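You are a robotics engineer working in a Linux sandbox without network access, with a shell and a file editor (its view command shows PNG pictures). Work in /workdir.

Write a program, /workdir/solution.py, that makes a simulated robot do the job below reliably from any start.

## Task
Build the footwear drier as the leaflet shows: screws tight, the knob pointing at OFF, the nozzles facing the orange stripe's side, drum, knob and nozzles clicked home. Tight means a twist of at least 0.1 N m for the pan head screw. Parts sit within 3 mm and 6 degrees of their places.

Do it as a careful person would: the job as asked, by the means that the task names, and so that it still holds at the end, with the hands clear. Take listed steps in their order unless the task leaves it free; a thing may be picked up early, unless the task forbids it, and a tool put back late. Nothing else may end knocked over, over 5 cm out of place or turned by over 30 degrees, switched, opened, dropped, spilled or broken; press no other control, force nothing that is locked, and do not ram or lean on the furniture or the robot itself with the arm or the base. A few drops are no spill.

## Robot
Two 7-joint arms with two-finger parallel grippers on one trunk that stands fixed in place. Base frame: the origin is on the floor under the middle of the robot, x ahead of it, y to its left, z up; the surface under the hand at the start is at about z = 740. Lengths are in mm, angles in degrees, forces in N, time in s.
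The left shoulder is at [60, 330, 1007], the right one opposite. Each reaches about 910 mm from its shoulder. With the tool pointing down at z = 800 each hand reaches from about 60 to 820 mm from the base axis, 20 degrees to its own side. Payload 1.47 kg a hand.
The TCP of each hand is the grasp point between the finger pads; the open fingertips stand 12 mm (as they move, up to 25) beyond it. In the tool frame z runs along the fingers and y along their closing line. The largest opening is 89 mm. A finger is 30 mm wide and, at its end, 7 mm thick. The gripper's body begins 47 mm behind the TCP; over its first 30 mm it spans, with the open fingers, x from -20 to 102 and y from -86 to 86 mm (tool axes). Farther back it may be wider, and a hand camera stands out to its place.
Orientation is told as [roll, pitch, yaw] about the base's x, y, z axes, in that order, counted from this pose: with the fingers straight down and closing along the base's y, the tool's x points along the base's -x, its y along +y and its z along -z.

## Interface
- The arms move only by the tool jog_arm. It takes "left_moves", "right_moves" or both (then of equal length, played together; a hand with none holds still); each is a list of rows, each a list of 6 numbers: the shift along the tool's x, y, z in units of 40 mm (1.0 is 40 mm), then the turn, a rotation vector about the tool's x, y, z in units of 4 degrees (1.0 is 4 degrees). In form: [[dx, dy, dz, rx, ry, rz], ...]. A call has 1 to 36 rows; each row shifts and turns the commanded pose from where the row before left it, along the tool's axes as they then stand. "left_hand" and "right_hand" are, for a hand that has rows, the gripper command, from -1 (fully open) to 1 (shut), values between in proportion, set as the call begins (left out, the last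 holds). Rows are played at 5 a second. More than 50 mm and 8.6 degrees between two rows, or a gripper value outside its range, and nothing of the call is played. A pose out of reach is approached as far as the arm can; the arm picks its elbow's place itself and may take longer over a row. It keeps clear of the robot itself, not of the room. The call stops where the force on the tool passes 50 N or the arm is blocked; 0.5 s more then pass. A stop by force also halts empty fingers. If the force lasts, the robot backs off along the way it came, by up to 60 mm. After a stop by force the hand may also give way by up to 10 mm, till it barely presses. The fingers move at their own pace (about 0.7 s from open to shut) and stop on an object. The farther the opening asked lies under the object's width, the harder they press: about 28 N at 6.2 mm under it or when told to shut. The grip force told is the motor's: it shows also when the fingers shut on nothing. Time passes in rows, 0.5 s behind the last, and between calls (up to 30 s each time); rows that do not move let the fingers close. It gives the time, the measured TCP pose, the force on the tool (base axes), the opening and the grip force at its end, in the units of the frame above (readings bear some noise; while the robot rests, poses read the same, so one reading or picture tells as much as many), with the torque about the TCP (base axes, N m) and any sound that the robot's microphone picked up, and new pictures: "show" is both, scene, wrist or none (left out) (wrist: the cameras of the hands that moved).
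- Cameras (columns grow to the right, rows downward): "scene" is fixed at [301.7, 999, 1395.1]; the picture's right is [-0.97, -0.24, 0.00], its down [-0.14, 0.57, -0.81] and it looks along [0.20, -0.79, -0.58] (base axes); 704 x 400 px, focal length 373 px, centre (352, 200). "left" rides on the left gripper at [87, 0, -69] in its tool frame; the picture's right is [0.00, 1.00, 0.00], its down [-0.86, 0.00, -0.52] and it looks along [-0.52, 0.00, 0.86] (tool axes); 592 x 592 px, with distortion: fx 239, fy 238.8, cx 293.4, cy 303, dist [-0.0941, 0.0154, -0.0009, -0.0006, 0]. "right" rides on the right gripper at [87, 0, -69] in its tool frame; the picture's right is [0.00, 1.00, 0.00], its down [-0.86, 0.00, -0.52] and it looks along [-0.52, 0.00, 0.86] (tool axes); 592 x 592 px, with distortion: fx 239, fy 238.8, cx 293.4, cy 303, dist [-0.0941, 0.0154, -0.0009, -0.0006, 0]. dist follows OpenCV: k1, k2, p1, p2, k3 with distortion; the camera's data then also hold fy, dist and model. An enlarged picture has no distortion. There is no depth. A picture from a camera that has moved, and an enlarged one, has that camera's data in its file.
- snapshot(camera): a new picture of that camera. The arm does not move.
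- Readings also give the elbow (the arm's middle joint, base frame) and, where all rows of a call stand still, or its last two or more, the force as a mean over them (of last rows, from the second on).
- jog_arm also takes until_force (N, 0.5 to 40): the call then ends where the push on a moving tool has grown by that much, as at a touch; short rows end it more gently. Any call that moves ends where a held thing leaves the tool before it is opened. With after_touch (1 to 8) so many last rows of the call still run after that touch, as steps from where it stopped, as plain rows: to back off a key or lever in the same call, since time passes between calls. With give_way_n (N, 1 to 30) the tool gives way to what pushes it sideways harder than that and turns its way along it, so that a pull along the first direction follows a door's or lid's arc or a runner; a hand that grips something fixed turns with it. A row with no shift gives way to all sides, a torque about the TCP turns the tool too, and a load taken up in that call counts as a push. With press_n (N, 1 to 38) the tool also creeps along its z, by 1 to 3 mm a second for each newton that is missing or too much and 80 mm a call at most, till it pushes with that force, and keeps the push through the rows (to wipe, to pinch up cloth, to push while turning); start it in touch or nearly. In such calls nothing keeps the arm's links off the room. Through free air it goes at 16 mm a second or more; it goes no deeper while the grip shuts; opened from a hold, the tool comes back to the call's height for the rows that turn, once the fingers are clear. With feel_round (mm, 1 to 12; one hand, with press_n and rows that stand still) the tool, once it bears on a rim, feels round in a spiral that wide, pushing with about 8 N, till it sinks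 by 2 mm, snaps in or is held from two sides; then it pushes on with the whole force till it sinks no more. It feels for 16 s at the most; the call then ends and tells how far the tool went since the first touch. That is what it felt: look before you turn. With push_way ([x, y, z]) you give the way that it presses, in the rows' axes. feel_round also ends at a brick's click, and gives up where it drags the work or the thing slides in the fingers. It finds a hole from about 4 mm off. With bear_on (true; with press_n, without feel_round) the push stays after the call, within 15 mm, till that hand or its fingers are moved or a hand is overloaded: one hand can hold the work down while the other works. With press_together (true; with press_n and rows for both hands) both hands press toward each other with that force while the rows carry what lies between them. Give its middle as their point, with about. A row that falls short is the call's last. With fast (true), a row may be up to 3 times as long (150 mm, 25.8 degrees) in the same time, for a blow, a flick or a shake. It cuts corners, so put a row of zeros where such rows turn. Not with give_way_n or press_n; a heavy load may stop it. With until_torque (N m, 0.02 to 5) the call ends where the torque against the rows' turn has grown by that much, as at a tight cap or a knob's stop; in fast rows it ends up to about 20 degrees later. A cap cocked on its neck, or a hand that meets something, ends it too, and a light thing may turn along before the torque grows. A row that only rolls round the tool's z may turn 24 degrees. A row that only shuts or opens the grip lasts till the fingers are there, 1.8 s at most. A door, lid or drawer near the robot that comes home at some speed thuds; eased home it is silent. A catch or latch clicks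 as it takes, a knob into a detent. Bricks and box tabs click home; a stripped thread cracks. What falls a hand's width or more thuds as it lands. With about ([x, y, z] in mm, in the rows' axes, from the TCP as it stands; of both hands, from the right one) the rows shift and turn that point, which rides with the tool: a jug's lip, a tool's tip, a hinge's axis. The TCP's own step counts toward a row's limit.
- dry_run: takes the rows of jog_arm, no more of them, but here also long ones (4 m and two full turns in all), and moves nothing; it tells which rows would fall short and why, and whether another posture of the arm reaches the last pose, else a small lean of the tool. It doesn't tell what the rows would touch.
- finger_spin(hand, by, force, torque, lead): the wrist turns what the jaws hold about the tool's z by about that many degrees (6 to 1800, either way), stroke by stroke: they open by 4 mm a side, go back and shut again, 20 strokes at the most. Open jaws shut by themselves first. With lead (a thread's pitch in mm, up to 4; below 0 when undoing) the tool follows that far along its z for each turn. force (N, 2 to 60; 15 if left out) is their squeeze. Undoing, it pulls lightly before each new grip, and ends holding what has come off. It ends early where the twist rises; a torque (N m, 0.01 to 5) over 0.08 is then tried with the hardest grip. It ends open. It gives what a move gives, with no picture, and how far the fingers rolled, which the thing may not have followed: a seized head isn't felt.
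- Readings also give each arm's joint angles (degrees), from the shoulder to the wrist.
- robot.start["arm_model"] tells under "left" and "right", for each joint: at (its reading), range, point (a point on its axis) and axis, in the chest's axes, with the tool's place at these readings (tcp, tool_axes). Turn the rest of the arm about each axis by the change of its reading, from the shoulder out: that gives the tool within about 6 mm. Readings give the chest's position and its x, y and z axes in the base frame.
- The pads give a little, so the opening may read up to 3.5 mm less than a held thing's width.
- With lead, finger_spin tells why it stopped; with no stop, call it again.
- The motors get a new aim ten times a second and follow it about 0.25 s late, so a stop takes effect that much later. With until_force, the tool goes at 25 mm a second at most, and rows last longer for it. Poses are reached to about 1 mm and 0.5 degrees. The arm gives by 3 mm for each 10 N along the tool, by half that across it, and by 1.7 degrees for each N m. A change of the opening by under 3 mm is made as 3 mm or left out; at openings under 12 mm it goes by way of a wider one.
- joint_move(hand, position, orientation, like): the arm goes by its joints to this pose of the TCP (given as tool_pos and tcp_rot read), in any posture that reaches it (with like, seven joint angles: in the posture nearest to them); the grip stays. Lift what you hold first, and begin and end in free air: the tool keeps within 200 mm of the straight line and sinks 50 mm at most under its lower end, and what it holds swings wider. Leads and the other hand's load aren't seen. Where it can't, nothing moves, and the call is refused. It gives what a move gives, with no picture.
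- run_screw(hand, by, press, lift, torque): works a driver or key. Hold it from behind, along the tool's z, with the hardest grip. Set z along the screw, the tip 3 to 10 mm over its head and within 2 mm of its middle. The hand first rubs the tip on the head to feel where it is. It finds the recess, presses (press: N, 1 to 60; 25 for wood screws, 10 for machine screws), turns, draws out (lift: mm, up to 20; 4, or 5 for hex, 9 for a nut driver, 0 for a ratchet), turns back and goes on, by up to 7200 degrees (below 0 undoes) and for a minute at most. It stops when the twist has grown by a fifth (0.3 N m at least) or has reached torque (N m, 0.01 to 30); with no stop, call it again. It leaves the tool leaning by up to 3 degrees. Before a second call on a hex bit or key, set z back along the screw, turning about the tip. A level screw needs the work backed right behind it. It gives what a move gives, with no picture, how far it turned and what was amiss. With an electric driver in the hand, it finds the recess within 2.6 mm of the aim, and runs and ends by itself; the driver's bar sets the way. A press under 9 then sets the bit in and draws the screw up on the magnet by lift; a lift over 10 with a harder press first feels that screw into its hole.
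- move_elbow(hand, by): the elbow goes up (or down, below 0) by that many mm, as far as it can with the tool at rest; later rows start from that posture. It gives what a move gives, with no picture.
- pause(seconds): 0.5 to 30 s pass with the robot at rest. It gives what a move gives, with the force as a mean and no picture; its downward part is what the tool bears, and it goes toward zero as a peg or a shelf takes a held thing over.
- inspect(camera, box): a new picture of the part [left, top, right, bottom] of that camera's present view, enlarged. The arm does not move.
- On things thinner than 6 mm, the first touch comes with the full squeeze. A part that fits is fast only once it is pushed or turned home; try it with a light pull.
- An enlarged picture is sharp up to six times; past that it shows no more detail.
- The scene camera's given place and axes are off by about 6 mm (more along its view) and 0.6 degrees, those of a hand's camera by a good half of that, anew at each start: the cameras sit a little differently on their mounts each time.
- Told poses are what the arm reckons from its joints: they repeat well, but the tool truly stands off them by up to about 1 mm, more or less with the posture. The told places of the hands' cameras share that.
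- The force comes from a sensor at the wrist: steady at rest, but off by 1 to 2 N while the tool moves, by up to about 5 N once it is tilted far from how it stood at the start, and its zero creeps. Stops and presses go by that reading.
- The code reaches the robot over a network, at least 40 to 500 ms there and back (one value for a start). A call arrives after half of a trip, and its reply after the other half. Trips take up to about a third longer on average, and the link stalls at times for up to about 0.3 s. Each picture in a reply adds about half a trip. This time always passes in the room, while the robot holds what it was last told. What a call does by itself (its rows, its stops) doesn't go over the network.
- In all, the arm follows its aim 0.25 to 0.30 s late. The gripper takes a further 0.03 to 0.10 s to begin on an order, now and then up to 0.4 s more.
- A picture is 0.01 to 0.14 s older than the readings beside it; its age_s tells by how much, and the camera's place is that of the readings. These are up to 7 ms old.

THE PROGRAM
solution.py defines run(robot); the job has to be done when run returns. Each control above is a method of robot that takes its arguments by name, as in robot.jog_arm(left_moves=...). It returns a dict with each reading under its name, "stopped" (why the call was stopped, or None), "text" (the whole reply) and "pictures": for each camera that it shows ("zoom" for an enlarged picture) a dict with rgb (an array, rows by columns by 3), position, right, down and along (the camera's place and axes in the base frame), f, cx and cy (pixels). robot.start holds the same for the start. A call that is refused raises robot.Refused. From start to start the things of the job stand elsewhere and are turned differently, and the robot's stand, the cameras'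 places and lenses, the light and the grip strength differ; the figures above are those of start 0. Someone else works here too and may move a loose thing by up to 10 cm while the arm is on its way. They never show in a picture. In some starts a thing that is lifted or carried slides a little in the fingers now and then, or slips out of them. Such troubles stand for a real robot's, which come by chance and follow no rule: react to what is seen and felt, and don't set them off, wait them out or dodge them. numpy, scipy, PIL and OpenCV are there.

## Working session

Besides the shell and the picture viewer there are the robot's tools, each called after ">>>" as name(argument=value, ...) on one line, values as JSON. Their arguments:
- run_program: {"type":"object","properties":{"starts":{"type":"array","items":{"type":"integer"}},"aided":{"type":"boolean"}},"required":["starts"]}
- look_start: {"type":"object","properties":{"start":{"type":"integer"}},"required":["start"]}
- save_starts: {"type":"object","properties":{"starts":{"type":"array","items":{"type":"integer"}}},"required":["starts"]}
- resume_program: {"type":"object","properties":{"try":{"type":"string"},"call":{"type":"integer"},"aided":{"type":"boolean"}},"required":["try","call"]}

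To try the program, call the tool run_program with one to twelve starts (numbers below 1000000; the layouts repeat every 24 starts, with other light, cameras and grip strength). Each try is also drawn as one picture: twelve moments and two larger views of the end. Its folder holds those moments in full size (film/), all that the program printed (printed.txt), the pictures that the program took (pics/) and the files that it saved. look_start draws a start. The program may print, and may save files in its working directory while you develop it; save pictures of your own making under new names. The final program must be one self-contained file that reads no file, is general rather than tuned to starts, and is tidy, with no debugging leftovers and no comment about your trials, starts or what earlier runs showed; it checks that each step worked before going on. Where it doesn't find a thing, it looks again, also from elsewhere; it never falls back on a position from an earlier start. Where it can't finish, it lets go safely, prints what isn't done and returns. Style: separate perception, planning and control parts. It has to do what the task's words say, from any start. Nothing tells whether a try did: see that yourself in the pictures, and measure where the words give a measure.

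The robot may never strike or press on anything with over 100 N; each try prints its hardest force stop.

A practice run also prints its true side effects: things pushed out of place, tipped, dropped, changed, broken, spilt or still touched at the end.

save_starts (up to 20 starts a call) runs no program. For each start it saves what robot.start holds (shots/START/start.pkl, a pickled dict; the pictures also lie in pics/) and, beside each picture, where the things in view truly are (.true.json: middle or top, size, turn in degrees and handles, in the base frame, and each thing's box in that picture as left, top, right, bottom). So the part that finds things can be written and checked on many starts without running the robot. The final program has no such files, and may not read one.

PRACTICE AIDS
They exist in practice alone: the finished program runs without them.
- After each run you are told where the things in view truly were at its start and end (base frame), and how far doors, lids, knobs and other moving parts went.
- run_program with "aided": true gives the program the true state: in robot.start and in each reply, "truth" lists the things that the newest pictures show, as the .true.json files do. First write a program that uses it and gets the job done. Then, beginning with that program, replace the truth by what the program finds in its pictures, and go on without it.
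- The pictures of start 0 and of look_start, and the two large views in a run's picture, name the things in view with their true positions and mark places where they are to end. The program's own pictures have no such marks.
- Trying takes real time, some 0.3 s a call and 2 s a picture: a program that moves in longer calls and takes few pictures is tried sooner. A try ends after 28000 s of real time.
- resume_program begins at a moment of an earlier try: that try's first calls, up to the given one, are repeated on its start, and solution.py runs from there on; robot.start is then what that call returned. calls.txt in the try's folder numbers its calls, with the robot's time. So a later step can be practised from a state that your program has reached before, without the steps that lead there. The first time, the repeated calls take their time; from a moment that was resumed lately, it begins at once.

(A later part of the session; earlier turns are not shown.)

```bash
cd /workdir; cat dev/src/35_search* dev/src/40_world*
```

```text
# Each colour's hues, as the logarithms of red to green and of blue to green, counted from the table's own.
HUES = {"table": [(0, 0), (-0.06, 0.05)], "grey": [(0.09, -0.06), (0.15, -0.15)],
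        "blue": [(-0.2, 0.2), (-0.35, 0.33)], "purple": [(0.22, 0.22), (0.38, 0.42)],
        "red": [(0.5, -0.12), (0.9, -0.15)], "green": [(-0.08, -0.26), (-0.3, -0.42)],
        "yellow": [(0.19, -0.6), (0.27, -1.0), (0.33, -1.6)], "wood": [(0.33, -0.42), (0.42, -0.55)],
        "orange": [(0.58, -0.72), (0.66, -0.95), (0.9, -1.4)]}
COLOURS = [*HUES, "dark", "pale", "shade", "beyond"]


def is_one_of(labels, colours):
    wanted = sum(1 << COLOURS.index(colour) for colour in set(colours))
    return (np.uint16(wanted) >> labels) & 1 > 0


def hues_of(view):
    """For each pixel its hue and the logarithm of its brightness."""
    logs = np.log(cv2.GaussianBlur(view.rgb.astype(np.float32), (0, 0), 0.7) + 8)
    return logs[..., ::2] - logs[..., 1:2], logs.mean(2)


def table_hue(views):
    """The commonest hue on the middle of the table."""
    points = box(np.arange(450, 780, 8), np.arange(-300, 700, 8), (TABLE,))
    hues = np.vstack([view.sample(hues_of(view)[0], points[view.sees(points)]) for view in views])
    centre = np.median(hues, axis=0)
    return np.median(hues[norm(hues - centre, axis=1) < 0.06], axis=0)


def label_colours(view, table):
    """Gives each pixel a colour. Greys are graded by their brightness against the table's."""
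    hues, light = hues_of(view)
    owners = np.array([index for index, group in enumerate(HUES.values()) for _ in group], np.uint8)
    known = np.vstack(list(HUES.values())) + table
    labels = owners[(hues @ (2 * known.T) - (known ** 2).sum(1)).argmax(2)]
    bare = is_one_of(labels, ["table"])
    light = light - (np.percentile(light[bare], 60) if bare.mean() > 0.05 else np.log(150))
    level = np.clip(100 * light + 170, 0, 255).astype(np.uint8)
    speck = bare & (cv2.absdiff(level, cv2.medianBlur(level, 2 * int(view.focal[0] / 32) + 1)) > 11)
    labels[speck] = COLOURS.index("grey")
    grey, bare = is_one_of(labels, ["grey"]), bare & ~speck
    labels[grey & (light > 0.1)] = COLOURS.index("pale")
    labels[bare & (light < -0.35)] = COLOURS.index("shade")
    labels[(grey & (light < -0.4)) | (bare & (light < -0.9))] = COLOURS.index("dark")
    view.labels = labels


def covered(view, *clouds):
    """The pixels within the outlines of clouds of points."""
    mask = np.zeros(view.rgb.shape[:2], np.uint8)
    for points in clouds:
        points = points[view.depth(points) > 0.3 * norm(points - view.eye, axis=1)]
        if len(points) > 2:
            cv2.fillConvexPoly(mask, cv2.convexHull(np.rint(view.project(points)).astype(np.int32)), 1)
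    return mask


def silhouette(body, view):
    return covered(view, *(carry(body.pose, solid.frame_points) for solid in body.shape.solids))


def grown(mask, pixels):
    return cv2.dilate(mask, np.ones((2 * pixels + 1,) * 2, np.uint8)) > 0


def explained(view, things):
    """The pixels that the hand, the known things and their shadows, or the room beyond the table account for."""
    mask = is_one_of(view.labels, ["beyond"])
    for screen in view.screens:
        mask |= grown(silhouette(screen, view), 2)
    for thing in things:
        shown = silhouette(thing, view)
        left, top, width, height = cv2.boundingRect(shown)
        part = np.s_[max(top - 9, 0):top + height + 9, max(left - 9, 0):left + width + 9]
        shown, labels = shown[part], view.labels[part]
        mask[part] |= grown(shown, 2) & is_one_of(labels, thing.kind.colours + thing.kind.also)
        mask[part] |= grown(shown, 2) & grown(1 - shown, 2) & is_one_of(labels, ("grey", "pale", "wood"))
        mask[part] |= grown(shown, 5) & grown(1 - shown, 2) & is_one_of(labels, ["dark"])
        mask[part] |= grown(shown, 8) & is_one_of(labels, ["shade"])
    return mask


class Search:
    """Looks for one kind of thing among the known ones, by how well its skin falls on pixels of its colours."""

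    def __init__(self, kind, views, known, riders=()):
        self.kind, self.views, self.known, self.riders = kind, views, known, riders       # riders: in the thing's frame
        self.labelled = [view for view in views if view.labels is not None]
        free = [~explained(view, known) for view in self.labelled]
        self.skin = self._worth(kind.colours, free)
        self.marks = kind.marks and self._worth(kind.marks[1].split(), free)

    def _worth(self, colours, free):
        """For each view, what each pixel says for the thing (real part), and that it was seen (imaginary part)."""
        maps = [np.where(is_one_of(view.labels, colours), 1.0, np.where(is_one_of(view.labels, ["table"]), -1, -0.3))
                for view in self.labelled]
        return [(cv2.GaussianBlur(worth * mask, (0, 0), 0.8) + 1j * (0.5 + 0.5 * mask)).astype(np.complex64)
                for worth, mask in zip(maps, free)]

    def _mean(self, maps, points):
        total, points = np.zeros(len(points), complex), points.astype(np.float32)
        middles = points[:, :8].mean(1)
        for view, worth in zip(self.labelled, maps):
            near = np.flatnonzero(view.frames(middles, -60))
            total[near] += view.sample(worth, points[near]).mean(1)
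        return total.real / (total.imag + 0.2)

    def score(self, poses, detail):
        """From -1 (bare table) to 1 for each pose, judged by so many points. Its colours must end round about."""
        if len(poses) > 3000:
            return np.concatenate([self.score(half, detail) for half in np.array_split(poses, 2)])
        skin = self.kind.shape.skin[:detail]
        score = self._mean(self.skin, carry_all(poses, skin))
        if self.marks:
            score = 0.6 * score + 0.4 * self._mean(self.marks, carry_all(poses, self.kind.marks[0]))
        if self.kind is EASEL:
            return score
        spokes = skin[::3] - self.kind.heart
        around = self._mean(self.skin, carry_all(poses, self.kind.heart + 1.4 * spokes + 8 * unit(spokes)))
        return score - np.maximum(around - 0.2, 0)

    def _likely(self, hearts, most):
        """The places that show its colours best, within a ring that does not. A screw must be a speck on its own."""
        worth = self._mean(self.skin, hearts[:, None])
        hearts, worth = hearts[worth > 0.1], worth[worth > 0.1]
        ring = np.transpose([self._mean(self.skin, hearts[:, None] + spoke)
                             for spoke in lathe((1.5 * self.kind.shape.radius, 0), sides=16)])
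        contrast = worth - np.maximum(ring.max(1) if self.kind is SCREW else ring.mean(1), -0.3)
        best = np.argsort(-contrast)[:most]
        return hearts[best[(contrast[best] > 0.15) | (self.kind is not SCREW)]]

    def _resting(self, spots):
        """Poses at rest on the table, or on a deck of a known thing, at the spots that show its colours."""
        floors = [spots]
        for thing in self.known:
            for deck in thing.kind.decks:
                raised = spots + (thing.pose[2, 3] + deck - TABLE) * Z
                floors.append(raised[thing.depth_of(raised - 3 * Z) > -3])
                floors[0] = floors[0][thing.depth_of(floors[0] + 3 * Z) < 2.5]
        floors, rests = np.vstack(floors), self.kind.rests
        heights = np.round(carry_all(rests, self.kind.heart[None])[:, 0, 2])
        return np.vstack([shifted(rests[heights == height], self._likely(floors + height * Z, 30000 // len(rests)) - height * Z)
                          for height in np.unique(heights)])

    def _tumbled(self, spots, step):
        """Poses in any orientation, at the places in space that show its colours."""
        hearts = np.vstack([self._likely(spots + height * Z, 60) for height in np.arange(step, 130, step)])
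        turns = np.tile(np.eye(4), (2400 // max(len(self.kind.spins), 5), 1, 1))
        turns[:, :3, :3] = Rotation.random(len(turns), 0).as_matrix()
        return shifted(turns @ shift(*-self.kind.heart), self._likely(hearts, 60))

    def _climb(self, poses, step, tumbled):
        """Moves each pose uphill in ever smaller steps."""
        ways = np.eye(6) if tumbled else np.eye(6)[[0, 1, 5]]
        for size in (0.7, 0.7, 0.5, 0.5, 0.35, 0.35, 0.25, 0.15):
            twists = np.vstack([np.zeros(6), ways, -ways]) * size * (step, step, step, 10, 10, 10)
            hearts = carry_all(poses, self.kind.heart[None])[:, 0]
            trials = np.array([pose_of(twist) for twist in twists]) @ moved(poses, -hearts)[:, None]
            trials = moved(trials, hearts[:, None])
            scores = self.score(trials.reshape(-1, 4, 4), 200).reshape(len(poses), -1)
            poses = trials[np.arange(len(poses)), scores.argmax(1)]
        return poses, scores.max(1)

    def _distinct(self, poses, scores, most):
        """The best poses that differ from each other in place or in turn."""
        kept = []
        for _ in range(most):
            if len(poses):
                kept.append(poses[scores.argmax()])
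                hearts = carry_all(np.r_[kept[-1:], poses], self.kind.heart[None])[:, 0]
                alike = np.einsum("sij,nij->ns", (kept[-1] @ self.kind.spins)[:, :3, :3], poses[:, :3, :3]).max(1)
                apart = norm((hearts[1:] - hearts[0]) / (0.4 * self.kind.shape.radius, 0.4 * self.kind.shape.radius, 6), axis=1)
                other = (apart > 1) | (alike < 2.85)
                poses, scores = poses[other], (scores - 0.04 * (apart < 3))[other]
        return np.array(kept)

    def _fits_in(self, pose):
        """Whether the thing would neither stick in something there nor, if it is a screw, hang in the air."""
        skin = carry(pose, self.kind.shape.skin[:300])
        depths = np.max([TABLE - skin[:, 2]] + [thing.depth_of(skin) for thing in self.known], axis=0)
        return (skin[:, 2].min() > TABLE - 4 and np.mean(depths[skin[:, 2] > skin[:, 2].mean()] > 2) < 0.1
                and (self.kind is not SCREW or depths.max() > -4))

    def refine(self, pose, slip, tumbled):
        """Fits the edges, starting from a pose that may be off by slip (mm). Returns a pose and its merit (0 to 1)."""
        spin = np.degrees(slip / self.kind.shape.radius)
        leeway = (slip, slip, slip, spin, spin, spin) if tumbled else (slip, slip, 0.3, 0.01, 0.01, spin)
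        riders = [Body(rider.shape, pose @ rider.pose) for rider in self.riders]
        pose, support = fit(Body(self.kind.shape, pose), self.views, leeway, self.known, riders=riders)
        return pose, support if riders else 0.35 * self.score(pose[None], 200)[0] + 0.65 * support

    def best(self, region, tumbled=False):
        """The likeliest pose within the region (a test of points on the table) and its merit."""
        step = max(2.5, self.kind.shape.radius / 6)
        spots = box(np.arange(250, 940 + self.kind.shape.radius, step), np.arange(-600, 1000, step), (TABLE,))
        spots = spots[region(spots)]
        poses = self._tumbled(spots, step) if tumbled else self._resting(spots)
        if not len(poses):
            return np.eye(4), 0.0
        poses, scores = self._climb(self._distinct(poses, self.score(poses, 50), 20), step, tumbled)
        possible = region(carry_all(poses, self.kind.heart[None])[:, 0]) & [self._fits_in(pose) for pose in poses]
        slack, most = (0.4, 14) if self.kind is SCREW else (0.2, 6)
        keep = possible & (scores > scores.max(where=possible, initial=0) - slack)
        results = [self.refine(pose, max(1.5, step / 4), tumbled)
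                   for pose in self._distinct(poses[keep], scores[keep], most)]
        return max(results + [(np.eye(4), 0.0)], key=lambda result: result[1] - 0.04 * (result[0][2, 2] < 0.9))


class Chase:
    """Follows a large thing that has been pushed away, and perhaps tilted, by the rims on its upper side."""

    def __init__(self, shape, views):
        self.shape, self.views = shape, views
        rims = shape.edges[shape.creases & (np.abs(shape.edges[:, 5]) < 0.1)]
        rims = np.random.default_rng(0).permutation(rims)
        self.rims = rims[~Body(shape, np.eye(4)).hides(1e4 * Z, rims[:, :3])][:, :6].astype(np.float32)
        self.fields = [[self._field(view, blur) for view in views] for blur in (5.0, 3.0, 1.5)]

    @staticmethod
    def _field(view, blur):
        """The edges that the view shows, as complex numbers that have twice the angle of the edges' normals."""
        image = cv2.GaussianBlur(view.rgb.astype(np.float32), (0, 0), 0.8)
        squares = ((cv2.Sobel(image, -1, 1, 0) + 1j * cv2.Sobel(image, -1, 0, 1)) ** 2).sum(2)
        field = squares / (np.abs(squares) + 40 ** 2) * ~explained(view, ())
        return (cv2.GaussianBlur(field.real, (0, 0), blur) + 1j * cv2.GaussianBlur(field.imag, (0, 0), blur)).astype(np.complex64)

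    def _scores(self, poses, level, detail):
        if len(poses) > 2000:
            return np.concatenate([self._scores(half, level, detail) for half in np.array_split(poses, 2)])
        poses, rims, total = poses.astype(np.float32), self.rims[:detail], 0
        points, ends = carry_all(poses, rims[:, :3]), carry_all(poses, rims[:, :3] + rims[:, 3:])
        for view, field in zip(self.views, self.fields[level]):
            way = (view.project(ends) - view.project(points)) @ (1, -1j)
            total = total - (view.sample(field, points) * way ** 2 / (np.abs(way) ** 2 + 1e-6)).real.mean(1)
        return total

    def poses(self, former, tilting):
        """Likely poses within 12 cm of the former one."""
        centre, random = carry(former, self.shape.centre), np.random.default_rng(0)
        steps = box(np.arange(-120, 121, 8), np.arange(-120, 121, 8), (0, 14)[:1 + tilting])
        turned = np.array([about(centre, turn(Z, yaw)) @ former for yaw in range(-48, 49, 4)])
        poses = shifted(turned, steps[norm(steps[:, :2], axis=1) < 125])
        scores, spread = self._scores(poses, 0, 100), (8, 8, 9 * tilting, 6 * tilting, 6 * tilting, 4)
        for _ in range(8):
            pose = poses[scores.argmax()]
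            scores[np.abs((poses - pose)[:, :2] / (0.12, 0.12, 1, 14)).max((1, 2)) < 1] = -1
            for level, size in ((0, 1), (0, 0.7), (0, 0.5), (1, 0.4), (1, 0.3), (1, 0.2), (2, 0.15), (2, 0.1)):
                twists, centre = GUESSES[:300] * spread * size, carry(pose, self.shape.centre)
                trials = np.tile(np.eye(4), (len(twists), 1, 1))
                trials[:, :3, :3] = Rotation.from_rotvec(np.radians(twists[:, 3:])).as_matrix()
                trials = moved(trials @ moved(pose, -centre), centre + twists[:, :3])
                pose = trials[self._scores(trials, level, 200).argmax()]
            yield pose


def table_outline(views):
    """The corners of the table top, seen from above."""
    xs, ys = np.arange(150, 1400, 6), np.arange(-800, 1300, 6)
    points = box(xs, ys, (TABLE,))
    bare = sum(view.sample(is_one_of(view.labels, ["table", "shade"]), points) for view in views) > 0
    bare = cv2.morphologyEx(bare.reshape(len(xs), -1).astype(np.uint8), cv2.MORPH_OPEN, np.ones((9, 9), np.uint8))
    _, parts, sizes, _ = cv2.connectedComponentsWithStats(bare)
    large = 1 + np.flatnonzero(sizes[1:, 4] > 0.1 * sizes[1:, 4].max())
    return cv2.boxPoints(cv2.minAreaRect(points[np.isin(parts.ravel(), large), :2].astype(np.float32)))


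def upright(pose):
    """The pose set level on the table."""
    return shift(*pose[:2, 3], TABLE) @ turn(Z, heading(pose[:3, 0]))


def away_from(places):
    """The region that leaves out these places."""
    return lambda points: np.all([norm((points - place)[:, :2], axis=1) > 15 for place in places], axis=0)


class World:
    """What is known of the table top and of the things on it."""

    SURE, LEAST = 0.62, 0.48                    # merits: beyond doubt from afar, and the least to be believed close by
    FAINT = 0.38                                # with less support than this, a fit has not found its thing

    def __init__(self):
        self.things = [Thing(kind) for kind in INVENTORY]
        self.edges = None

    def all_of(self, kind):
        return [thing for thing in self.things if thing.kind is kind]

    def one(self, kind):
        return self.all_of(kind)[0]

    def besides(self, *left_out):
        """The things that have been found, without the given ones and what rides on these."""
        return [thing for thing in self.things
                if thing.found and not any(thing.rides_on(other) for other in left_out)]

    def loose(self):
        """The parts that the robot may pick up."""
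        return [thing for thing in self.besides()
                if thing.base is None and thing.kind.pinches and thing.kind not in (CASE, DRIVER)]

    def missing(self):
        """The things that the job needs and whose places are not known."""
        return [thing for thing in self.things if not thing.found and thing.kind not in (EASEL, RACK)]

    def is_covered(self, thing):
        top = carry(thing.pose, thing.kind.height * Z)
        return any(other.hides(top + 400 * Z, top[None] - Z, 0)[0] for other in self.besides() if other is not thing)

    def lose(self, thing):
        """Notes that a thing has fallen, and is to be sought under where it was."""
        for rider in self.things:
            if rider.base is thing:
                self.lose(rider)
        thing.ride_on(None)
        thing.pose, thing.found = shift(*thing.heart[:2], TABLE) @ thing.kind.rests[0], False

    def inset(self, points):
        """How far points lie within the edge of the table."""
        return -(points[..., :2] @ self.edges[:, :2].T + self.edges[:, 2]).max(-1)

    def outline_table(self, views):
        self.edges = ConvexHull(table_outline(views)).equations

    def blank_room(self, view):
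        """Marks what the view shows beyond the table."""
        points = box(np.arange(250, 1300, 10), np.arange(-700, 1150, 10), (TABLE,))
        view.labels[covered(view, points[self.inset(points) > 0]) == 0] = COLOURS.index("beyond")

    def open_ground(self, points):
        """Which points lie over the table and not behind the leaflet."""
        open_ = self.inset(points) > 5
        if self.one(EASEL).found:
            local = carry(inv(self.one(EASEL).pose), points)
            open_ &= (local[:, 0] < 0) | (np.abs(local[:, 1]) > 215)
        return open_

    def search(self, thing, views, region=lambda points: True, tumbled=False):
        search = Search(thing.kind, views, self.besides(thing))
        return search.best(lambda points: self.open_ground(points) & region(points), tumbled)

    def discover(self, views, kinds):
        """Takes in the missing things of these kinds that the views show beyond doubt. Screws are too small for that."""
        for thing in self.things:
            if not thing.found and thing.kind in kinds and thing.kind is not SCREW:
                pose, merit = self.search(thing, views)
                if merit > (self.SURE if thing.kind.pinches else self.LEAST):
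                    thing.pose, thing.found = pose, True

    def locate(self, thing, views):
        """Fits a loose thing anew in close views, and searches round about if it is not where it was thought to be."""
        if thing.kind is CASE and self.one(PLATE).base is thing:
            return self._locate_closed(thing, self.one(PLATE), views)
        pose, merit = self._sought(thing, views, self.besides(thing))
        thing.found = merit > self.LEAST
        if thing.found:
            thing.pose = pose
        return merit

    def _sought(self, thing, views, known):
        riders = [Body(other.shape, inv(thing.pose) @ other.pose) for other in self.besides()
                  if other is not thing and other.rides_on(thing)]
        search, place = Search(thing.kind, views, known, riders), thing.heart
        pose, merit = search.refine(thing.pose, 2.0, not thing.kind.is_at_rest(thing.pose))
        if merit < 0.6 and thing.kind in (CASE, PLATE, JIG):
            chase, tilting = Chase(thing.shape, search.labelled), thing.kind is PLATE
            pose, merit = max([(pose, merit)] + [search.refine(guess, 2.0, tilting) for guess in chase.poses(thing.pose, tilting)],
                              key=lambda result: result[1])
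        small = thing.shape.radius < 25
        for radius, tumbled, enough in ((15, False, 1 if small else 0.7), (150, False, 0.6), (50, True, 0.55)):
            if merit < enough:
                other, better = search.best(
                    lambda points: (norm((points - place)[:, :2], axis=1) < radius) & (self.inset(points) > 0), tumbled)
                if better > merit + (0.02 if radius == 15 else 0.08):
                    pose, merit = thing.kind.turned_like(other, thing.pose), better
        return pose, merit

    def _locate_closed(self, case, plate, views):
        """Finds the plate, and then whether the case has gone along with it or has stayed behind."""
        pose, merit = self._sought(plate, views, self.besides(case))
        if merit > self.LEAST:
            under = pose @ inv(plate.local)
            others = [*self.besides(case), Body(PLATE.shape, pose)]
            followed, stayed = (fit(Body(CASE.shape, upright(guess)), views, (2, 2, 0.5, 0.02, 0.02, 1), others)
                                for guess in (under, case.pose))
            if gap(followed[0], under)[0] < 6 and gap(followed[0], under)[1] < 3 and followed[1] > stayed[1] - 0.1:
                case.pose = followed[0]
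            else:
                case.pose, plate.base, plate.pose = stayed[0], None, pose
        return merit

    def refit(self, thing, views):
        """Fits a thing anew, and first all that it stands on. Returns False if one of them is not in its place."""
        riders = [other for other in self.besides() if other.base is thing and other.kind not in LEANING]
        others = [other for other in self.besides() if other is not thing and other not in riders]
        if thing.base is None:
            thing.pose = upright(thing.pose)
            pose, support = fit(thing, views, (2, 2, 0.5, 0.02, 0.02, 1), others, riders=riders, fewest=150)
        elif self.refit(thing.base, views):
            lean = 1.0 if thing.kind in LEANING else 0.02
            spin = 1.0 if len(thing.kind.spins) == 1 else 0.02
            pose, support = fit(thing, views, (0.4, 0.4, 0.3, lean, lean, spin), others, pivot=thing.pose[:3, 3],
                                riders=riders, fewest=40)
        else:
            return False
        if support > self.FAINT:
            thing.pose = pose
        return not 0 < support <= self.FAINT

    def refit_held(self, thing, views):
        """Fits a thing in the hand. It sits much as it was gripped, unless it has slid down or swung in the fingers."""
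        hand, others = thing.base, self.besides(thing)
        line, skin = hand.pose[:3, 1], carry(thing.local, thing.shape.skin)
        pinched = skin[np.argsort(np.maximum(np.abs(skin[:, 0]) - 15, np.abs(skin[:, 2] - 6) - 19).clip(0)
                                  - 0.1 * np.abs(skin[:, 1]))[:10]]
        pivot, fits = carry(hand.pose, pinched.mean(0) * (1, 0, 1)), []
        for way, leeway in ((thing.heart - views[0].eye, (1, 0.4, 0.2, 1, 1, 1)), (-Z, (1.5, 0.4, 5, 1, 6, 1))):
            side = unit(np.cross(line, way))
            fits.append(fit(thing, views, leeway, others, np.c_[side, line, np.cross(side, line)], pivot))
        firm, slid = fits
        thing.pose, support = slid if slid[1] > firm[1] + 0.06 else firm
        return support > self.FAINT

    def measure(self, thing, views):
        """Fits a part that has been put in its seat, but may stand high or askew there. Returns whether it was seen."""
        if not self.refit(thing.base, views):
            return False
        spin = 3.0 if len(thing.kind.spins) == 1 else 0.02
        thing.pose, support = fit(thing, views, (0.5, 0.5, 2.5, 1.5, 1.5, spin), self.besides(thing), pivot=thing.pose[:3, 3])
        return support > self.FAINT

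    def notice_gone(self, view):
        """Gives up the loose things in whose places the view shows the bare table."""
        for thing in self.loose():
            skin = carry(thing.pose, thing.shape.skin[:60])
            if thing.kind is not SCREW and view.frames(skin, 40).all() and norm(thing.heart - view.eye) < 450:
                bare = is_one_of(view.sample(view.labels, skin), ["table"])
                if bare.mean() > 0.6:
                    thing.found = False
```

```bash
cd /workdir; cat dev/src/50_planning*
```

```text
# ======================================================================================================
# PLANNING
# ======================================================================================================

HAND_DOWN = np.diag([-1.0, 1.0, -1.0])          # the tool's axes where roll, pitch and yaw read zero
HOVER = 70                                      # from this far above a grip the hand takes its last look


def pointing_down(place, yaw=180, lean=0):
    """A tool pose. At yaw 180 the camera is on the far side; a lean raises the camera's side."""
    return shift(*place) @ turn(Z, yaw) @ turn(Y, lean) @ frame(HAND_DOWN)


def excess(value, easy, limit):
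    """A cost that is zero up to the easy value, rises to one at the limit, and is infinite beyond it."""
    share = np.maximum((value - easy) / (limit - easy), 0)
    return np.where(share > 1, np.inf, share ** 2)


def dots(a, b):
    return (a * b).sum(-1, keepdims=True)


class Posture:
    """How an arm stands, with its elbow up, when its tool is at each of the given poses."""

    UPPER_ARM, FOREARM, KINK, WRIST, HAND = 298, 351, np.radians(12.7), 76, 247

    def __init__(self, shoulder, tools):
        along = tools[:, :3, 2]
        flange = tools[:, :3, 3] - self.HAND * along - shoulder
        forearm = unit(flange * (1, 1, 0))
        for _ in range(4):
            outward = unit(forearm - dots(forearm, along) * along)
            wrist = flange - self.WRIST * outward
            stretch = norm(wrist, axis=1, keepdims=True)
            way = wrist / stretch
            up = unit(Z - way[:, 2:] * way)
            ahead = (self.UPPER_ARM ** 2 - self.FOREARM ** 2 + stretch ** 2) / (2 * stretch)
            height = np.sqrt(np.maximum(self.UPPER_ARM ** 2 - ahead ** 2, 0))
            dip = np.arctan2(height, stretch - ahead) + self.KINK
            forearm = np.cos(dip) * way - np.sin(dip) * up
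        under = -np.sin(dip) * way - np.cos(dip) * up
        self.wrist, self.elbow = shoulder + wrist, shoulder + ahead * way + height * up
        self.stretch = stretch[:, 0]
        self.bend = np.degrees(np.arccos(np.clip(dots(forearm, along), -1, 1)))[:, 0]
        self.roll = np.degrees(np.arctan2(np.abs(dots(np.cross(forearm, under), along)), dots(under, along)))[:, 0]
        self.twist = np.degrees(np.arctan2(dots(outward, tools[:, :3, 1]), dots(outward, tools[:, :3, 0])))[:, 0]

    def strain(self, lenient=0):
        """The cost of each posture, leaving out the twist of the last joint."""
        return (1.5 * excess(self.stretch, 570, 636 + 7 * lenient) + excess(-self.stretch, -300, -240 + 30 * lenient)
                + excess(-self.bend, -35, -12 + 6 * lenient) + excess(self.bend, 115, 140 + 10 * lenient)
                + excess(self.roll, 80, 115 + 15 * lenient))

    def cost(self):
        return self.strain() + excess(np.abs(self.twist), 100, 150) + np.abs(self.twist) / 600

    def links(self):
        """Points along the forearm."""
        return self.wrist[:, None] + np.array([0, 0.2, 0.4])[:, None] * (self.elbow - self.wrist)[:, None]


@functools.cache
def hand_cloud(opening, shut_to=None):
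    """Points on the hand, the corners first, and for each the margin (see Relief) that it must keep."""
    solids = hand_shape(opening).solids
    parts = [(solid, 5, 1) for solid in solids[:4]] + [(solid, 8, 2) for solid in solids[4:8]] + [(solids[8], 16, 3)]
    parts += [(Solid(corners), 18, 3) for corners in (box((30, 107), (-15, 15), (-150, -62)),
                                                      box((-55, -30), (-17, 17), (-118, -80)),
                                                      lathe((50, -160), (50, -210), sides=8))]
    if shut_to is not None:
        parts += [(solid, 8, 1) for solid in hand_shape(shut_to).solids[:2]]
    clouds = [(solid.corners, margin) for solid, _, margin in parts]
    clouds += [(solid.skin(spacing), margin) for solid, spacing, margin in parts]
    return (np.vstack([points for points, _ in clouds]).astype(np.float32),
            np.concatenate([np.full(len(points), margin) for points, margin in clouds]))


class Relief:
    """The height of whatever stands on the table, as maps with ever wider margins."""

    CELL, CORNER, SIZE = 2.0, np.float32([100, -800]), (600, 1000)
    MARGINS = [(0, 0), (2, 0.6), (4, 3), (10, 8), (26, 20), (60, 50)]           # sideways and upward
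    NARROW, WIDE, FOREARM = 3, 4, 5

    def __init__(self, bodies, floor=TABLE):
        top = np.full(self.SIZE, floor, np.float32)
        for body in bodies:
            skin = body.skin().astype(np.float32)
            np.maximum.at(top.ravel(), self._cells(skin), skin[:, 2])
        maps, rounds = [], 0
        for sideways, upward in self.MARGINS:
            for rounds in range(rounds + 1, int(sideways / self.CELL) + 1):
                top = cv2.dilate(top, cv2.getStructuringElement(cv2.MORPH_RECT if rounds % 2 else cv2.MORPH_CROSS, (3, 3)))
            maps.append(top + upward)
        self.maps = np.array(maps)

    def _cells(self, points):
        rows, columns = (np.clip(((points[..., axis] - self.CORNER[axis]) / self.CELL).astype(np.int32), 0, size - 1)
                         for axis, size in enumerate(self.SIZE))
        return rows * self.SIZE[1] + columns

    def room(self, points, *margins):
        """How far each cloud of points stands above the relief, for each of the given margins."""
        cells = self._cells(points)
        return [(points[..., 2] - self.maps.ravel()[cells + margin * self.maps[0].size]).min(-1) for margin in margins]

    def cost(self, tools, cloud):
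        """The cost of lowering the hand straight down to each pose: infinite if it would touch something."""
        (points, margins), tools = cloud, tools.astype(np.float32)
        cost = np.full(len(tools), np.inf)
        likely = np.flatnonzero(self.room(carry_all(tools, points[:80]), margins[:80])[0] > 0)
        for part in np.array_split(likely, 1 + len(likely) // 200):
            least, more, most = self.room(carry_all(tools[part], points), margins, margins + 1, margins + 2)
            cost[part] = np.where(least > 0, 0.8 * (more < 0) + 0.3 * (most < 0), np.inf)
        return cost

    def free_ground(self, world):
        """Points on the table, and how far each lies from all things and from the table's edge."""
        points = box(*(corner + self.CELL * np.arange(0, size, 2) for corner, size in zip(self.CORNER, self.SIZE)), (TABLE,))
        bare = self.maps[2, ::2, ::2] < TABLE + 4
        bare &= world.open_ground(points).reshape(bare.shape)
        return points, 2 * self.CELL * cv2.distanceTransform(bare.astype(np.uint8), cv2.DIST_L2, 5).ravel() + 4


def curve(shoulder, start, end, long_way, bulge):
    """Poses from start to end that turn about the vertical. A bulge draws them toward an easy, upright posture."""
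    change = end[:3, :3] @ start[:3, :3].T
    yaw = np.degrees(np.arctan2(change[1, 0] - change[0, 1], change[0, 0] + change[1, 1]))
    tilt = Rotation.from_matrix(turn(Z, -yaw)[:3, :3] @ change).as_rotvec()
    yaw -= np.copysign(360, yaw) * long_way
    count = max(gap(start, end)[0] / 22, (abs(yaw) + np.degrees(norm(tilt))) / 5, 20 * bulge, 1)
    share = np.linspace(0, 1, int(np.ceil(count)) + 1)[:, None]
    axes = (Rotation.from_rotvec(share * np.radians(yaw) * Z) * Rotation.from_rotvec(share * tilt)).as_matrix() @ start[:3, :3]
    places = start[:3, 3] + share * (end - start)[:3, 3]
    pull, outward = bulge * np.sin(np.pi * share), (places - shoulder) * (1, 1, 0)
    poses = np.tile(np.eye(4), (len(share), 1, 1))
    poses[:, :3, :3] = Rotation.from_rotvec(pull * np.cross(axes[:, :, 2], -Z)).as_matrix() @ axes
    poses[:, :3, 3] = places + pull * (450 * unit(outward) - outward)
    return poses


def route(shoulder, relief, start, end, points, twist=None):
    """Poses that take the points (of hand and load) from straight above start to straight above end, or None."""
    for margin, bulge in itertools.product((Relief.WIDE, Relief.NARROW), (0, 0.4, 0.8)):
        for long_way in (False, True):
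            poses = curve(shoulder, start, end, long_way, bulge)
            lifts = np.maximum(-relief.room(carry_all(poses, points), margin)[0],
                               -relief.room(Posture(shoulder, poses).links(), Relief.FOREARM)[0]).clip(0)
            steps = np.abs(np.subtract.outer(np.arange(len(poses)), np.arange(len(poses))))
            poses[:, 2, 3] += (lifts - 25 * np.maximum(steps - 1, 0)).max(1)
            posture = Posture(shoulder, poses)
            twists = np.unwrap(posture.twist, period=360)
            twists += 0 if twist is None else 360 * np.round((twist - twists[0]) / 360)
            strain = np.isinf(posture.strain(lenient=1)) | (np.abs(twists) > max(163, abs(twists[0]) + 1))
            if not strain[2:].any() and not strain[-1] and posture.stretch.max() < 646:
                return poses
    return None


def load_points(kind, grip):
    """Points on a held part, in the tool's frame."""
    return carry(inv(grip), kind.shape.skin[:400])


class Grips:
    """Ways to hold a thing: tool poses in its own frame, with their widths and costs."""

    PADS = [(0, 22, 0), (0, 13, 0.1), (0, 6.5, 0.4), (0, 4, 0.8), (9, 6, 0.9), (-9, 6, 0.9), (11.5, 2.7, 1.6),
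            (-11.5, 2.7, 1.6)]                  # where a pad touches: off its middle, back from its tip; and the cost

    def __init__(self, poses, widths, costs):
        self.poses, self.widths, self.costs = np.array(poses), np.array(widths), np.array(costs)

    @classmethod
    @functools.cache
    def of(cls, kind):
        """All the grips at its pinches with which the open hand keeps clear of the thing itself."""
        skin, grips = kind.shape.skin[:max(100, len(kind.shape.skin) // 8)], []
        for point, line, width, cost in kind.pinches:
            down = unit(np.cross(line, np.cross(-Z if abs(line[2]) < 0.99 else X, line)))
            pinch = frame(np.c_[np.cross(line, down), line, down], point)
            for (side, back, pad_cost), angle in itertools.product(cls.PADS, np.arange(0, 360, 11.25)):
                grip = pinch @ turn(Y, angle) @ shift(-side, 0, back - fingertip(width))
                points = carry(inv(grip), skin)
                near = points[points[:, 2] < fingertip(width) + 5]
                if (hand_shape(pick_opening(width)).distance(near) > np.where(near[:, 2] < -30, 5, 0.5)).all():
                    grips += [(grip @ turn(Z, flip), width, cost + pad_cost) for flip in (0, 180)]
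        return cls(*zip(*grips))


def pick_opening(width):
    return round(min(width + np.clip(0.4 * width, 8, 14), 88))


def release_opening(width):
    return round(max(width + 8, 14))


Move = collections.namedtuple("Move", "cost arm thing start grip width goal final", defaults=[False])
Move.__doc__ = "An arm takes a thing by a grip from its pose at the start to a goal, which is final if it is its seat."


class Planner:
    """Chooses how to move one thing. It shuns the tool poses at which something has gone wrong."""

    RELAY = 1.5                                 # the cost of setting a thing down on the way

    def __init__(self, world, thing, arms, shunned=(), grips=None, ignored=()):
        self.world, self.thing, self.arms, self.shunned = world, thing, arms, shunned
        self.kind, self.around = thing.kind, Relief(world.besides(thing, *ignored))
        if thing.base in arms:
            self.grips = Grips([inv(thing.local)], [thing.base.opening], [0])
            self.starts, self.picks = thing.pose[None], {thing.base: np.zeros((1, 1))}
        else:
            sunk = -self.around.room(thing.corners()[None], 0)[0][0]
            self.grips = grips or Grips.of(self.kind)
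            self.starts = shift(z=sunk if 0 < sunk < 1.5 else 0) @ thing.pose @ self.kind.spins
            self.picks = {arm: self.rate(arm, self.starts, HOVER, picking=True) + self.grips.costs for arm in arms}

    def rate(self, arm, poses, rise, picking=False, wanted=True):
        """The cost of each wanted grip at each pose of the thing, if the hand comes down by rise."""
        grips, relief, ups = self.grips, self.around, poses[:, 2, :3]
        slant, sink = ups @ grips.poses[:, :3, 1].T, -ups @ grips.poses[:, :3, 2].T
        steepest = 0.2 if self.kind.is_at_rest(poses[0]) else 0.4
        which, grip = np.nonzero((np.abs(slant) < steepest) & (sink > 0.42) & wanted)
        tools = poses[which] @ grips.poses[grip]
        low = Posture(arm.shoulder, tools)
        cost = np.maximum(low.cost(), Posture(arm.shoulder, moved(tools, rise * Z)).cost())
        cost += 3.5 * (1 - sink[which, grip]) + 20 * slant[which, grip] ** 2 + 3 * np.maximum(-tools[:, 2, 0], 0)
        cost[relief.room(low.links(), Relief.FOREARM)[0] < 0] = np.inf
        for pose in self.shunned:
            cost += 1.5 * (norm((tools - pose)[:, :3] / (0.6, 0.6, 0.6, 60), axis=(1, 2)) < 1)
        for width in np.unique(grips.widths):
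            some = np.flatnonzero((grips.widths[grip] == width) & np.isfinite(cost))
            opening = pick_opening(width) if picking else release_opening(width)
            cost[some] += relief.cost(tools[some], hand_cloud(opening, round(width)))
        costs = np.full(slant.shape, np.inf)
        costs[which, grip] = cost
        return costs

    def can_pick(self, arm):
        """Which of the grips the arm can take where the thing is now."""
        return np.isfinite(self.picks[arm]).any(0)

    def can_pick_any(self, arm):
        return self.can_pick(arm).any()

    def _move(self, arm, goals, places, rise):
        """The cheapest move to one of the goals for which there is a route."""
        picks, grips = self.picks[arm], self.grips
        totals = picks.min(0) + places.min(0)
        for index in np.argsort(totals)[:4]:
            if np.isfinite(totals[index]):
                start, goal = self.starts[picks[:, index].argmin()], goals[places[:, index].argmin()]
                grip, width = grips.poses[index], grips.widths[index]
                points = np.vstack([hand_cloud(round(width))[0][::3], load_points(self.kind, grip)])
                if route(arm.shoulder, self.around, start @ grip, shift(z=rise) @ goal @ grip, points) is not None:
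                    return Move(totals[index], arm, self.thing, start, grip, width, goal)
        return None

    def _spots(self, arms, keep_out=()):
        """Free places on the table that these arms reach, and their costs; the best come first."""
        relief = Relief([*self.world.besides(self.thing), *keep_out]) if keep_out else self.around
        points, room = relief.free_ground(self.world)
        span = norm(self.kind.shape.corners - self.kind.heart, axis=1).max()
        room = room - (span / 2 if self.kind in PIPES else span)
        distances = np.array([norm((points - arm.shoulder)[:, :2], axis=1) for arm in arms])
        cost = (2.5 * excess(-room, -110, -8) + norm(points - self.thing.heart, axis=1) / 1500
                + (excess(distances, 620, 780) + excess(-distances, -420, -300)).sum(0))
        while np.isfinite(cost.min()):
            spot = points[cost.argmin()]
            yield spot, cost.min()
            cost[norm(points - spot, axis=1) < 80] = np.inf

    def _stands(self, arm, spot, wanted, picking=False):
        """The poses in which the thing can stand at a spot, and for each of them the cost of each wanted grip."""
        stands = shift(*spot) @ np.vstack(self.kind.stands)
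        costs = self.rate(arm, (stands[:, None] @ self.kind.spins).reshape(-1, 4, 4), HOVER, picking, wanted)
        return stands, costs.reshape(len(stands), len(self.kind.spins), -1)

    def _set_down(self, arm, spot, sequels):
        """The move that stands the thing at a spot so that it and its sequel (a cost for each stand) are cheapest."""
        stands, places = self._stands(arm, spot, self.can_pick(arm))
        totals = (places.min(1) + self.picks[arm].min(0)).min(1) + sequels
        for index in np.argsort(totals)[:3]:
            move = np.isfinite(totals[index]) and self._move(arm, stands[index] @ self.kind.spins, places[index], HOVER)
            if move:
                return move._replace(cost=totals[index])
        return None

    def _sequels(self, arm, spot, seats):
        """For each stand at a spot, the cost of going on to the seat: at once, or after standing the thing upright."""
        ends = seats + self.grips.costs
        upright = np.vstack(self.kind.stands)[:, 2, 2] > 0.99
        righting = np.full(len(ends), np.inf)
        if upright.any() and not upright.all():
            righting = self._stands(arm, spot, True)[1][upright].min((0, 1)) + self.grips.costs + 2 * self.RELAY
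        picks = self._stands(arm, spot, np.isfinite(np.minimum(ends, righting)), picking=True)[1].min(1)
        return self.RELAY + np.minimum((picks + ends).min(1), np.where(upright, np.inf, (picks + righting).min(1)))

    def aside(self, keep_out=()):
        """A move to any free place, upright if that can be."""
        tilts = 1 - np.vstack(self.kind.stands)[:, 2, 2]
        return cheapest(self._set_down(arm, spot, cost + 2 * tilts) for arm in filter(self.can_pick_any, self.picks)
                        for spot, cost in itertools.islice(self._spots([arm], keep_out), 4))

    def anyhow(self):
        """A move that lowers the held thing onto a free place, turned just as it is."""
        arm, thing = self.thing.base, self.thing
        lowest = min(thing.corners()[:, 2].min(), carry(arm.pose, hand_cloud(round(arm.opening))[0])[:, 2].min())
        for spot, cost in self._spots([arm]):
            goal = shift(*(spot - (*thing.heart[:2], lowest))) @ thing.pose
            return Move(cost, arm, thing, thing.pose, inv(thing.local), arm.opening, goal)
        return None

    def direct(self, home, rise):
        """The move that takes the thing home with one grip."""
        homes = home @ self.kind.spins
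        best = cheapest(self._move(arm, homes, self.rate(arm, homes, rise, wanted=self.can_pick(arm)), rise)
                        for arm in self.picks)
        return best and best._replace(final=True)

    def toward(self, home, rise):
        """The move that takes the thing home, or the first of the moves that do so by way of the table."""
        best = self.direct(home, rise)
        if best and best.cost < 4.5:
            return best
        seats = {arm: self.rate(arm, home @ self.kind.spins, rise) for arm in self.arms}
        pairs = [(first, second, self._spots({first, second})) for first in filter(self.can_pick_any, self.picks)
                 for second in self.arms if np.isfinite(seats[second]).any()]
        for tried in range(20):
            for first, second, spots in pairs:
                for spot, cost in itertools.islice(spots, 1):
                    sequels = cost + self._sequels(second, spot, seats[second].min(0))
                    if np.isfinite(sequels).any():
                        best = cheapest([best, self._set_down(first, spot, sequels)])
            if best and tried >= 3:
                break
        return best


def cheapest(moves):
    return min(filter(None, moves), key=lambda move: move.cost, default=None)


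def plan_clearing(world, thing, arms, shunned, home, rise):
    """A move that takes away one of the loose things which keep this one from being brought home."""
    near = sorted((other for other in world.loose() if other is not thing),
                  key=lambda other: min(norm((other.heart - place)[:2]) for place in (thing.heart, home[:3, 3]))
                  - other.heart[2])
    for count in range(1, min(len(near), 8) + 1):
        wanted = Planner(world, thing, arms, shunned, ignored=near[:count]).toward(home, rise)
        if wanted:
            hands = [Body(hand_shape(88), pose @ wanted.grip) for pose in (wanted.start, wanted.goal)]
            moves = (Planner(world, other, arms, shunned).aside(hands) for other in reversed(near[:count]))
            return next(filter(None, moves), None)
    return None


def case_place(world, shoulder):
    """Where the case should stand so that an upright tool reaches all of it, and the things that are in the way."""
    case = world.one(CASE)
    steps = box(np.arange(-300, 61, 15), np.arange(-210, 301, 15), np.arange(-90, 91, 15))
    shares = np.linspace(0, 1, 7)
    turns = {yaw: np.array([about(case.pose[:3, 3], turn(Z, yaw * share)) @ case.pose for share in shares])
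             for yaw in np.unique(steps[:, 2])}
    paths = moved(np.array([turns[yaw] for yaw in steps[:, 2]]), shares[:, None] * (steps * (1, 1, 0))[:, None])
    work = carry_all(paths[:, -1], np.array([(*place, 0) for place in SOCKETS + SCREW_HOLES]))
    reach = norm((work - shoulder)[..., :2], axis=2)
    cost = (1.5 * excess(reach.max(1), 560, 622) + excess(-reach.min(1), -380, -320) + norm(steps[:, :2], axis=1) / 150
            + np.abs(steps[:, 2]) / 25 + 1.5 * steps.any(1)
            + excess(-world.inset(carry_all(paths[:, -1], slab((220, 170, 0)))).min(1), -25, -4))
    paths, cost = paths[np.isfinite(cost)], cost[np.isfinite(cost)]
    in_the_way = {}
    for thing in world.besides(case):
        points = carry(thing.pose, np.vstack([thing.shape.skin[:60], thing.shape.corners[::1 + len(thing.shape.corners) // 40]]))
        if thing.kind is EASEL:
            points = carry(thing.pose, box((0,), np.arange(-212, 213, 10), (0,)))
        local = np.abs(carry_all(inv(paths).reshape(-1, 4, 4).astype(np.float32), points.astype(np.float32))[..., :2])
        room = np.maximum(local[..., 0] - 110, local[..., 1] - 85).min(1).reshape(len(paths), -1)
        if thing in world.loose():
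            in_the_way[thing] = (room.min(1) < np.clip(room[:, 0] - 1, 3, 12)) | (room[:, -1] < np.minimum(room[:, 0] - 1, 25))
            cost += in_the_way[thing] * (5 if thing.kind is PLATE else 1.5)
        else:
            cost[room.min(1) < np.minimum(room[:, 0] - 1, 20)] = np.inf
        if thing.kind is DRIVER:
            cost += 3 * excess(-room[:, -1], -120, -30)
    if not np.isfinite(cost).any():
        return case.pose[None], []
    return paths[cost.argmin()], [thing for thing, hit in in_the_way.items() if hit[cost.argmin()]]


def plan_drag(world, arm, path, shunned):
    """The grip on the case's wall with which to draw it along the path."""
    planner = Planner(world, world.one(CASE), [arm], shunned)
    grips = planner.grips
    pulls = carry(path[0], grips.poses[:, :3, 3]) - path[0][:3, 3]
    lever = np.abs(np.cross(pulls, unit((path[-1] - path[0])[:3, 3]))[:, 2])
    totals = (planner.picks[arm][0] + planner.rate(arm, path[1:], HOVER, picking=True).max(0)
              + lever / 60 + excess(grips.poses[:, 2, 2], -1, -0.9))
    best = totals.argmin()
    if np.isfinite(totals[best]):
        return Move(totals[best], arm, planner.thing, path[0], grips.poses[best], grips.widths[best], path[-1])
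    return None


def plan_press(arms, relief, point):
    """The arm and the upright pose with which shut fingertips press on a point."""
    tools = np.array([pointing_down(point + fingertip(0) * Z, yaw) for yaw in range(0, 360, 15)])
    costs = np.array([Posture(arm.shoulder, moved(tools, 25 * Z)).cost() + relief.cost(moved(tools, 10 * Z), hand_cloud(0))
                      for arm in arms])
    arm, tool = np.unravel_index(costs.argmin(), costs.shape)
    return (arms[arm], tools[tool]) if np.isfinite(costs.min()) else (None, None)


def plan_view(arms, world, thing, earlier=()):
    """The arm and the pose from which its camera sees a thing well, and otherwise than from the earlier eyes."""
    others, skin = world.besides(thing), carry(thing.pose, thing.shape.skin[:40])
    relief, points = Relief(world.besides() + [thing]), hand_cloud(88)[0][::3]
    turns = np.array([pointing_down((0, 0, 0), yaw, lean) for yaw in range(0, 360, 30) for lean in (0, 15, 30, 45)])
    options = []
    for arm, extra in itertools.product(arms, (0, 60, 140)):
        cameras = turns @ arm.mount
        distance = 150 + thing.shape.radius + extra
        eyes = thing.heart - distance * unit(cameras[:, :3, 2] - 0.1 * cameras[:, :3, 1])
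        tools = moved(turns, eyes - cameras[:, :3, 3])
        cost = Posture(arm.shoulder, tools).cost() + extra / 100 + 0.5 * arm.parked
        cost[relief.room(carry_all(tools, points), Relief.WIDE)[0] < 0] = np.inf
        for eye in earlier:
            cost += 2 * np.exp(-norm(eyes - eye, axis=1) / 60)
        options += [(cost[index], arm, tools[index], eyes[index]) for index in np.flatnonzero(np.isfinite(cost))]
    options = sorted(options, key=lambda option: option[0])[:40]
    hidden = [np.any([body.hides(eye, skin) for body in others], axis=0).mean() for *_, eye in options]
    if not options:
        return None, None
    return options[np.argmin([option[0] + 5 * share for option, share in zip(options, hidden)])][1:3]
```

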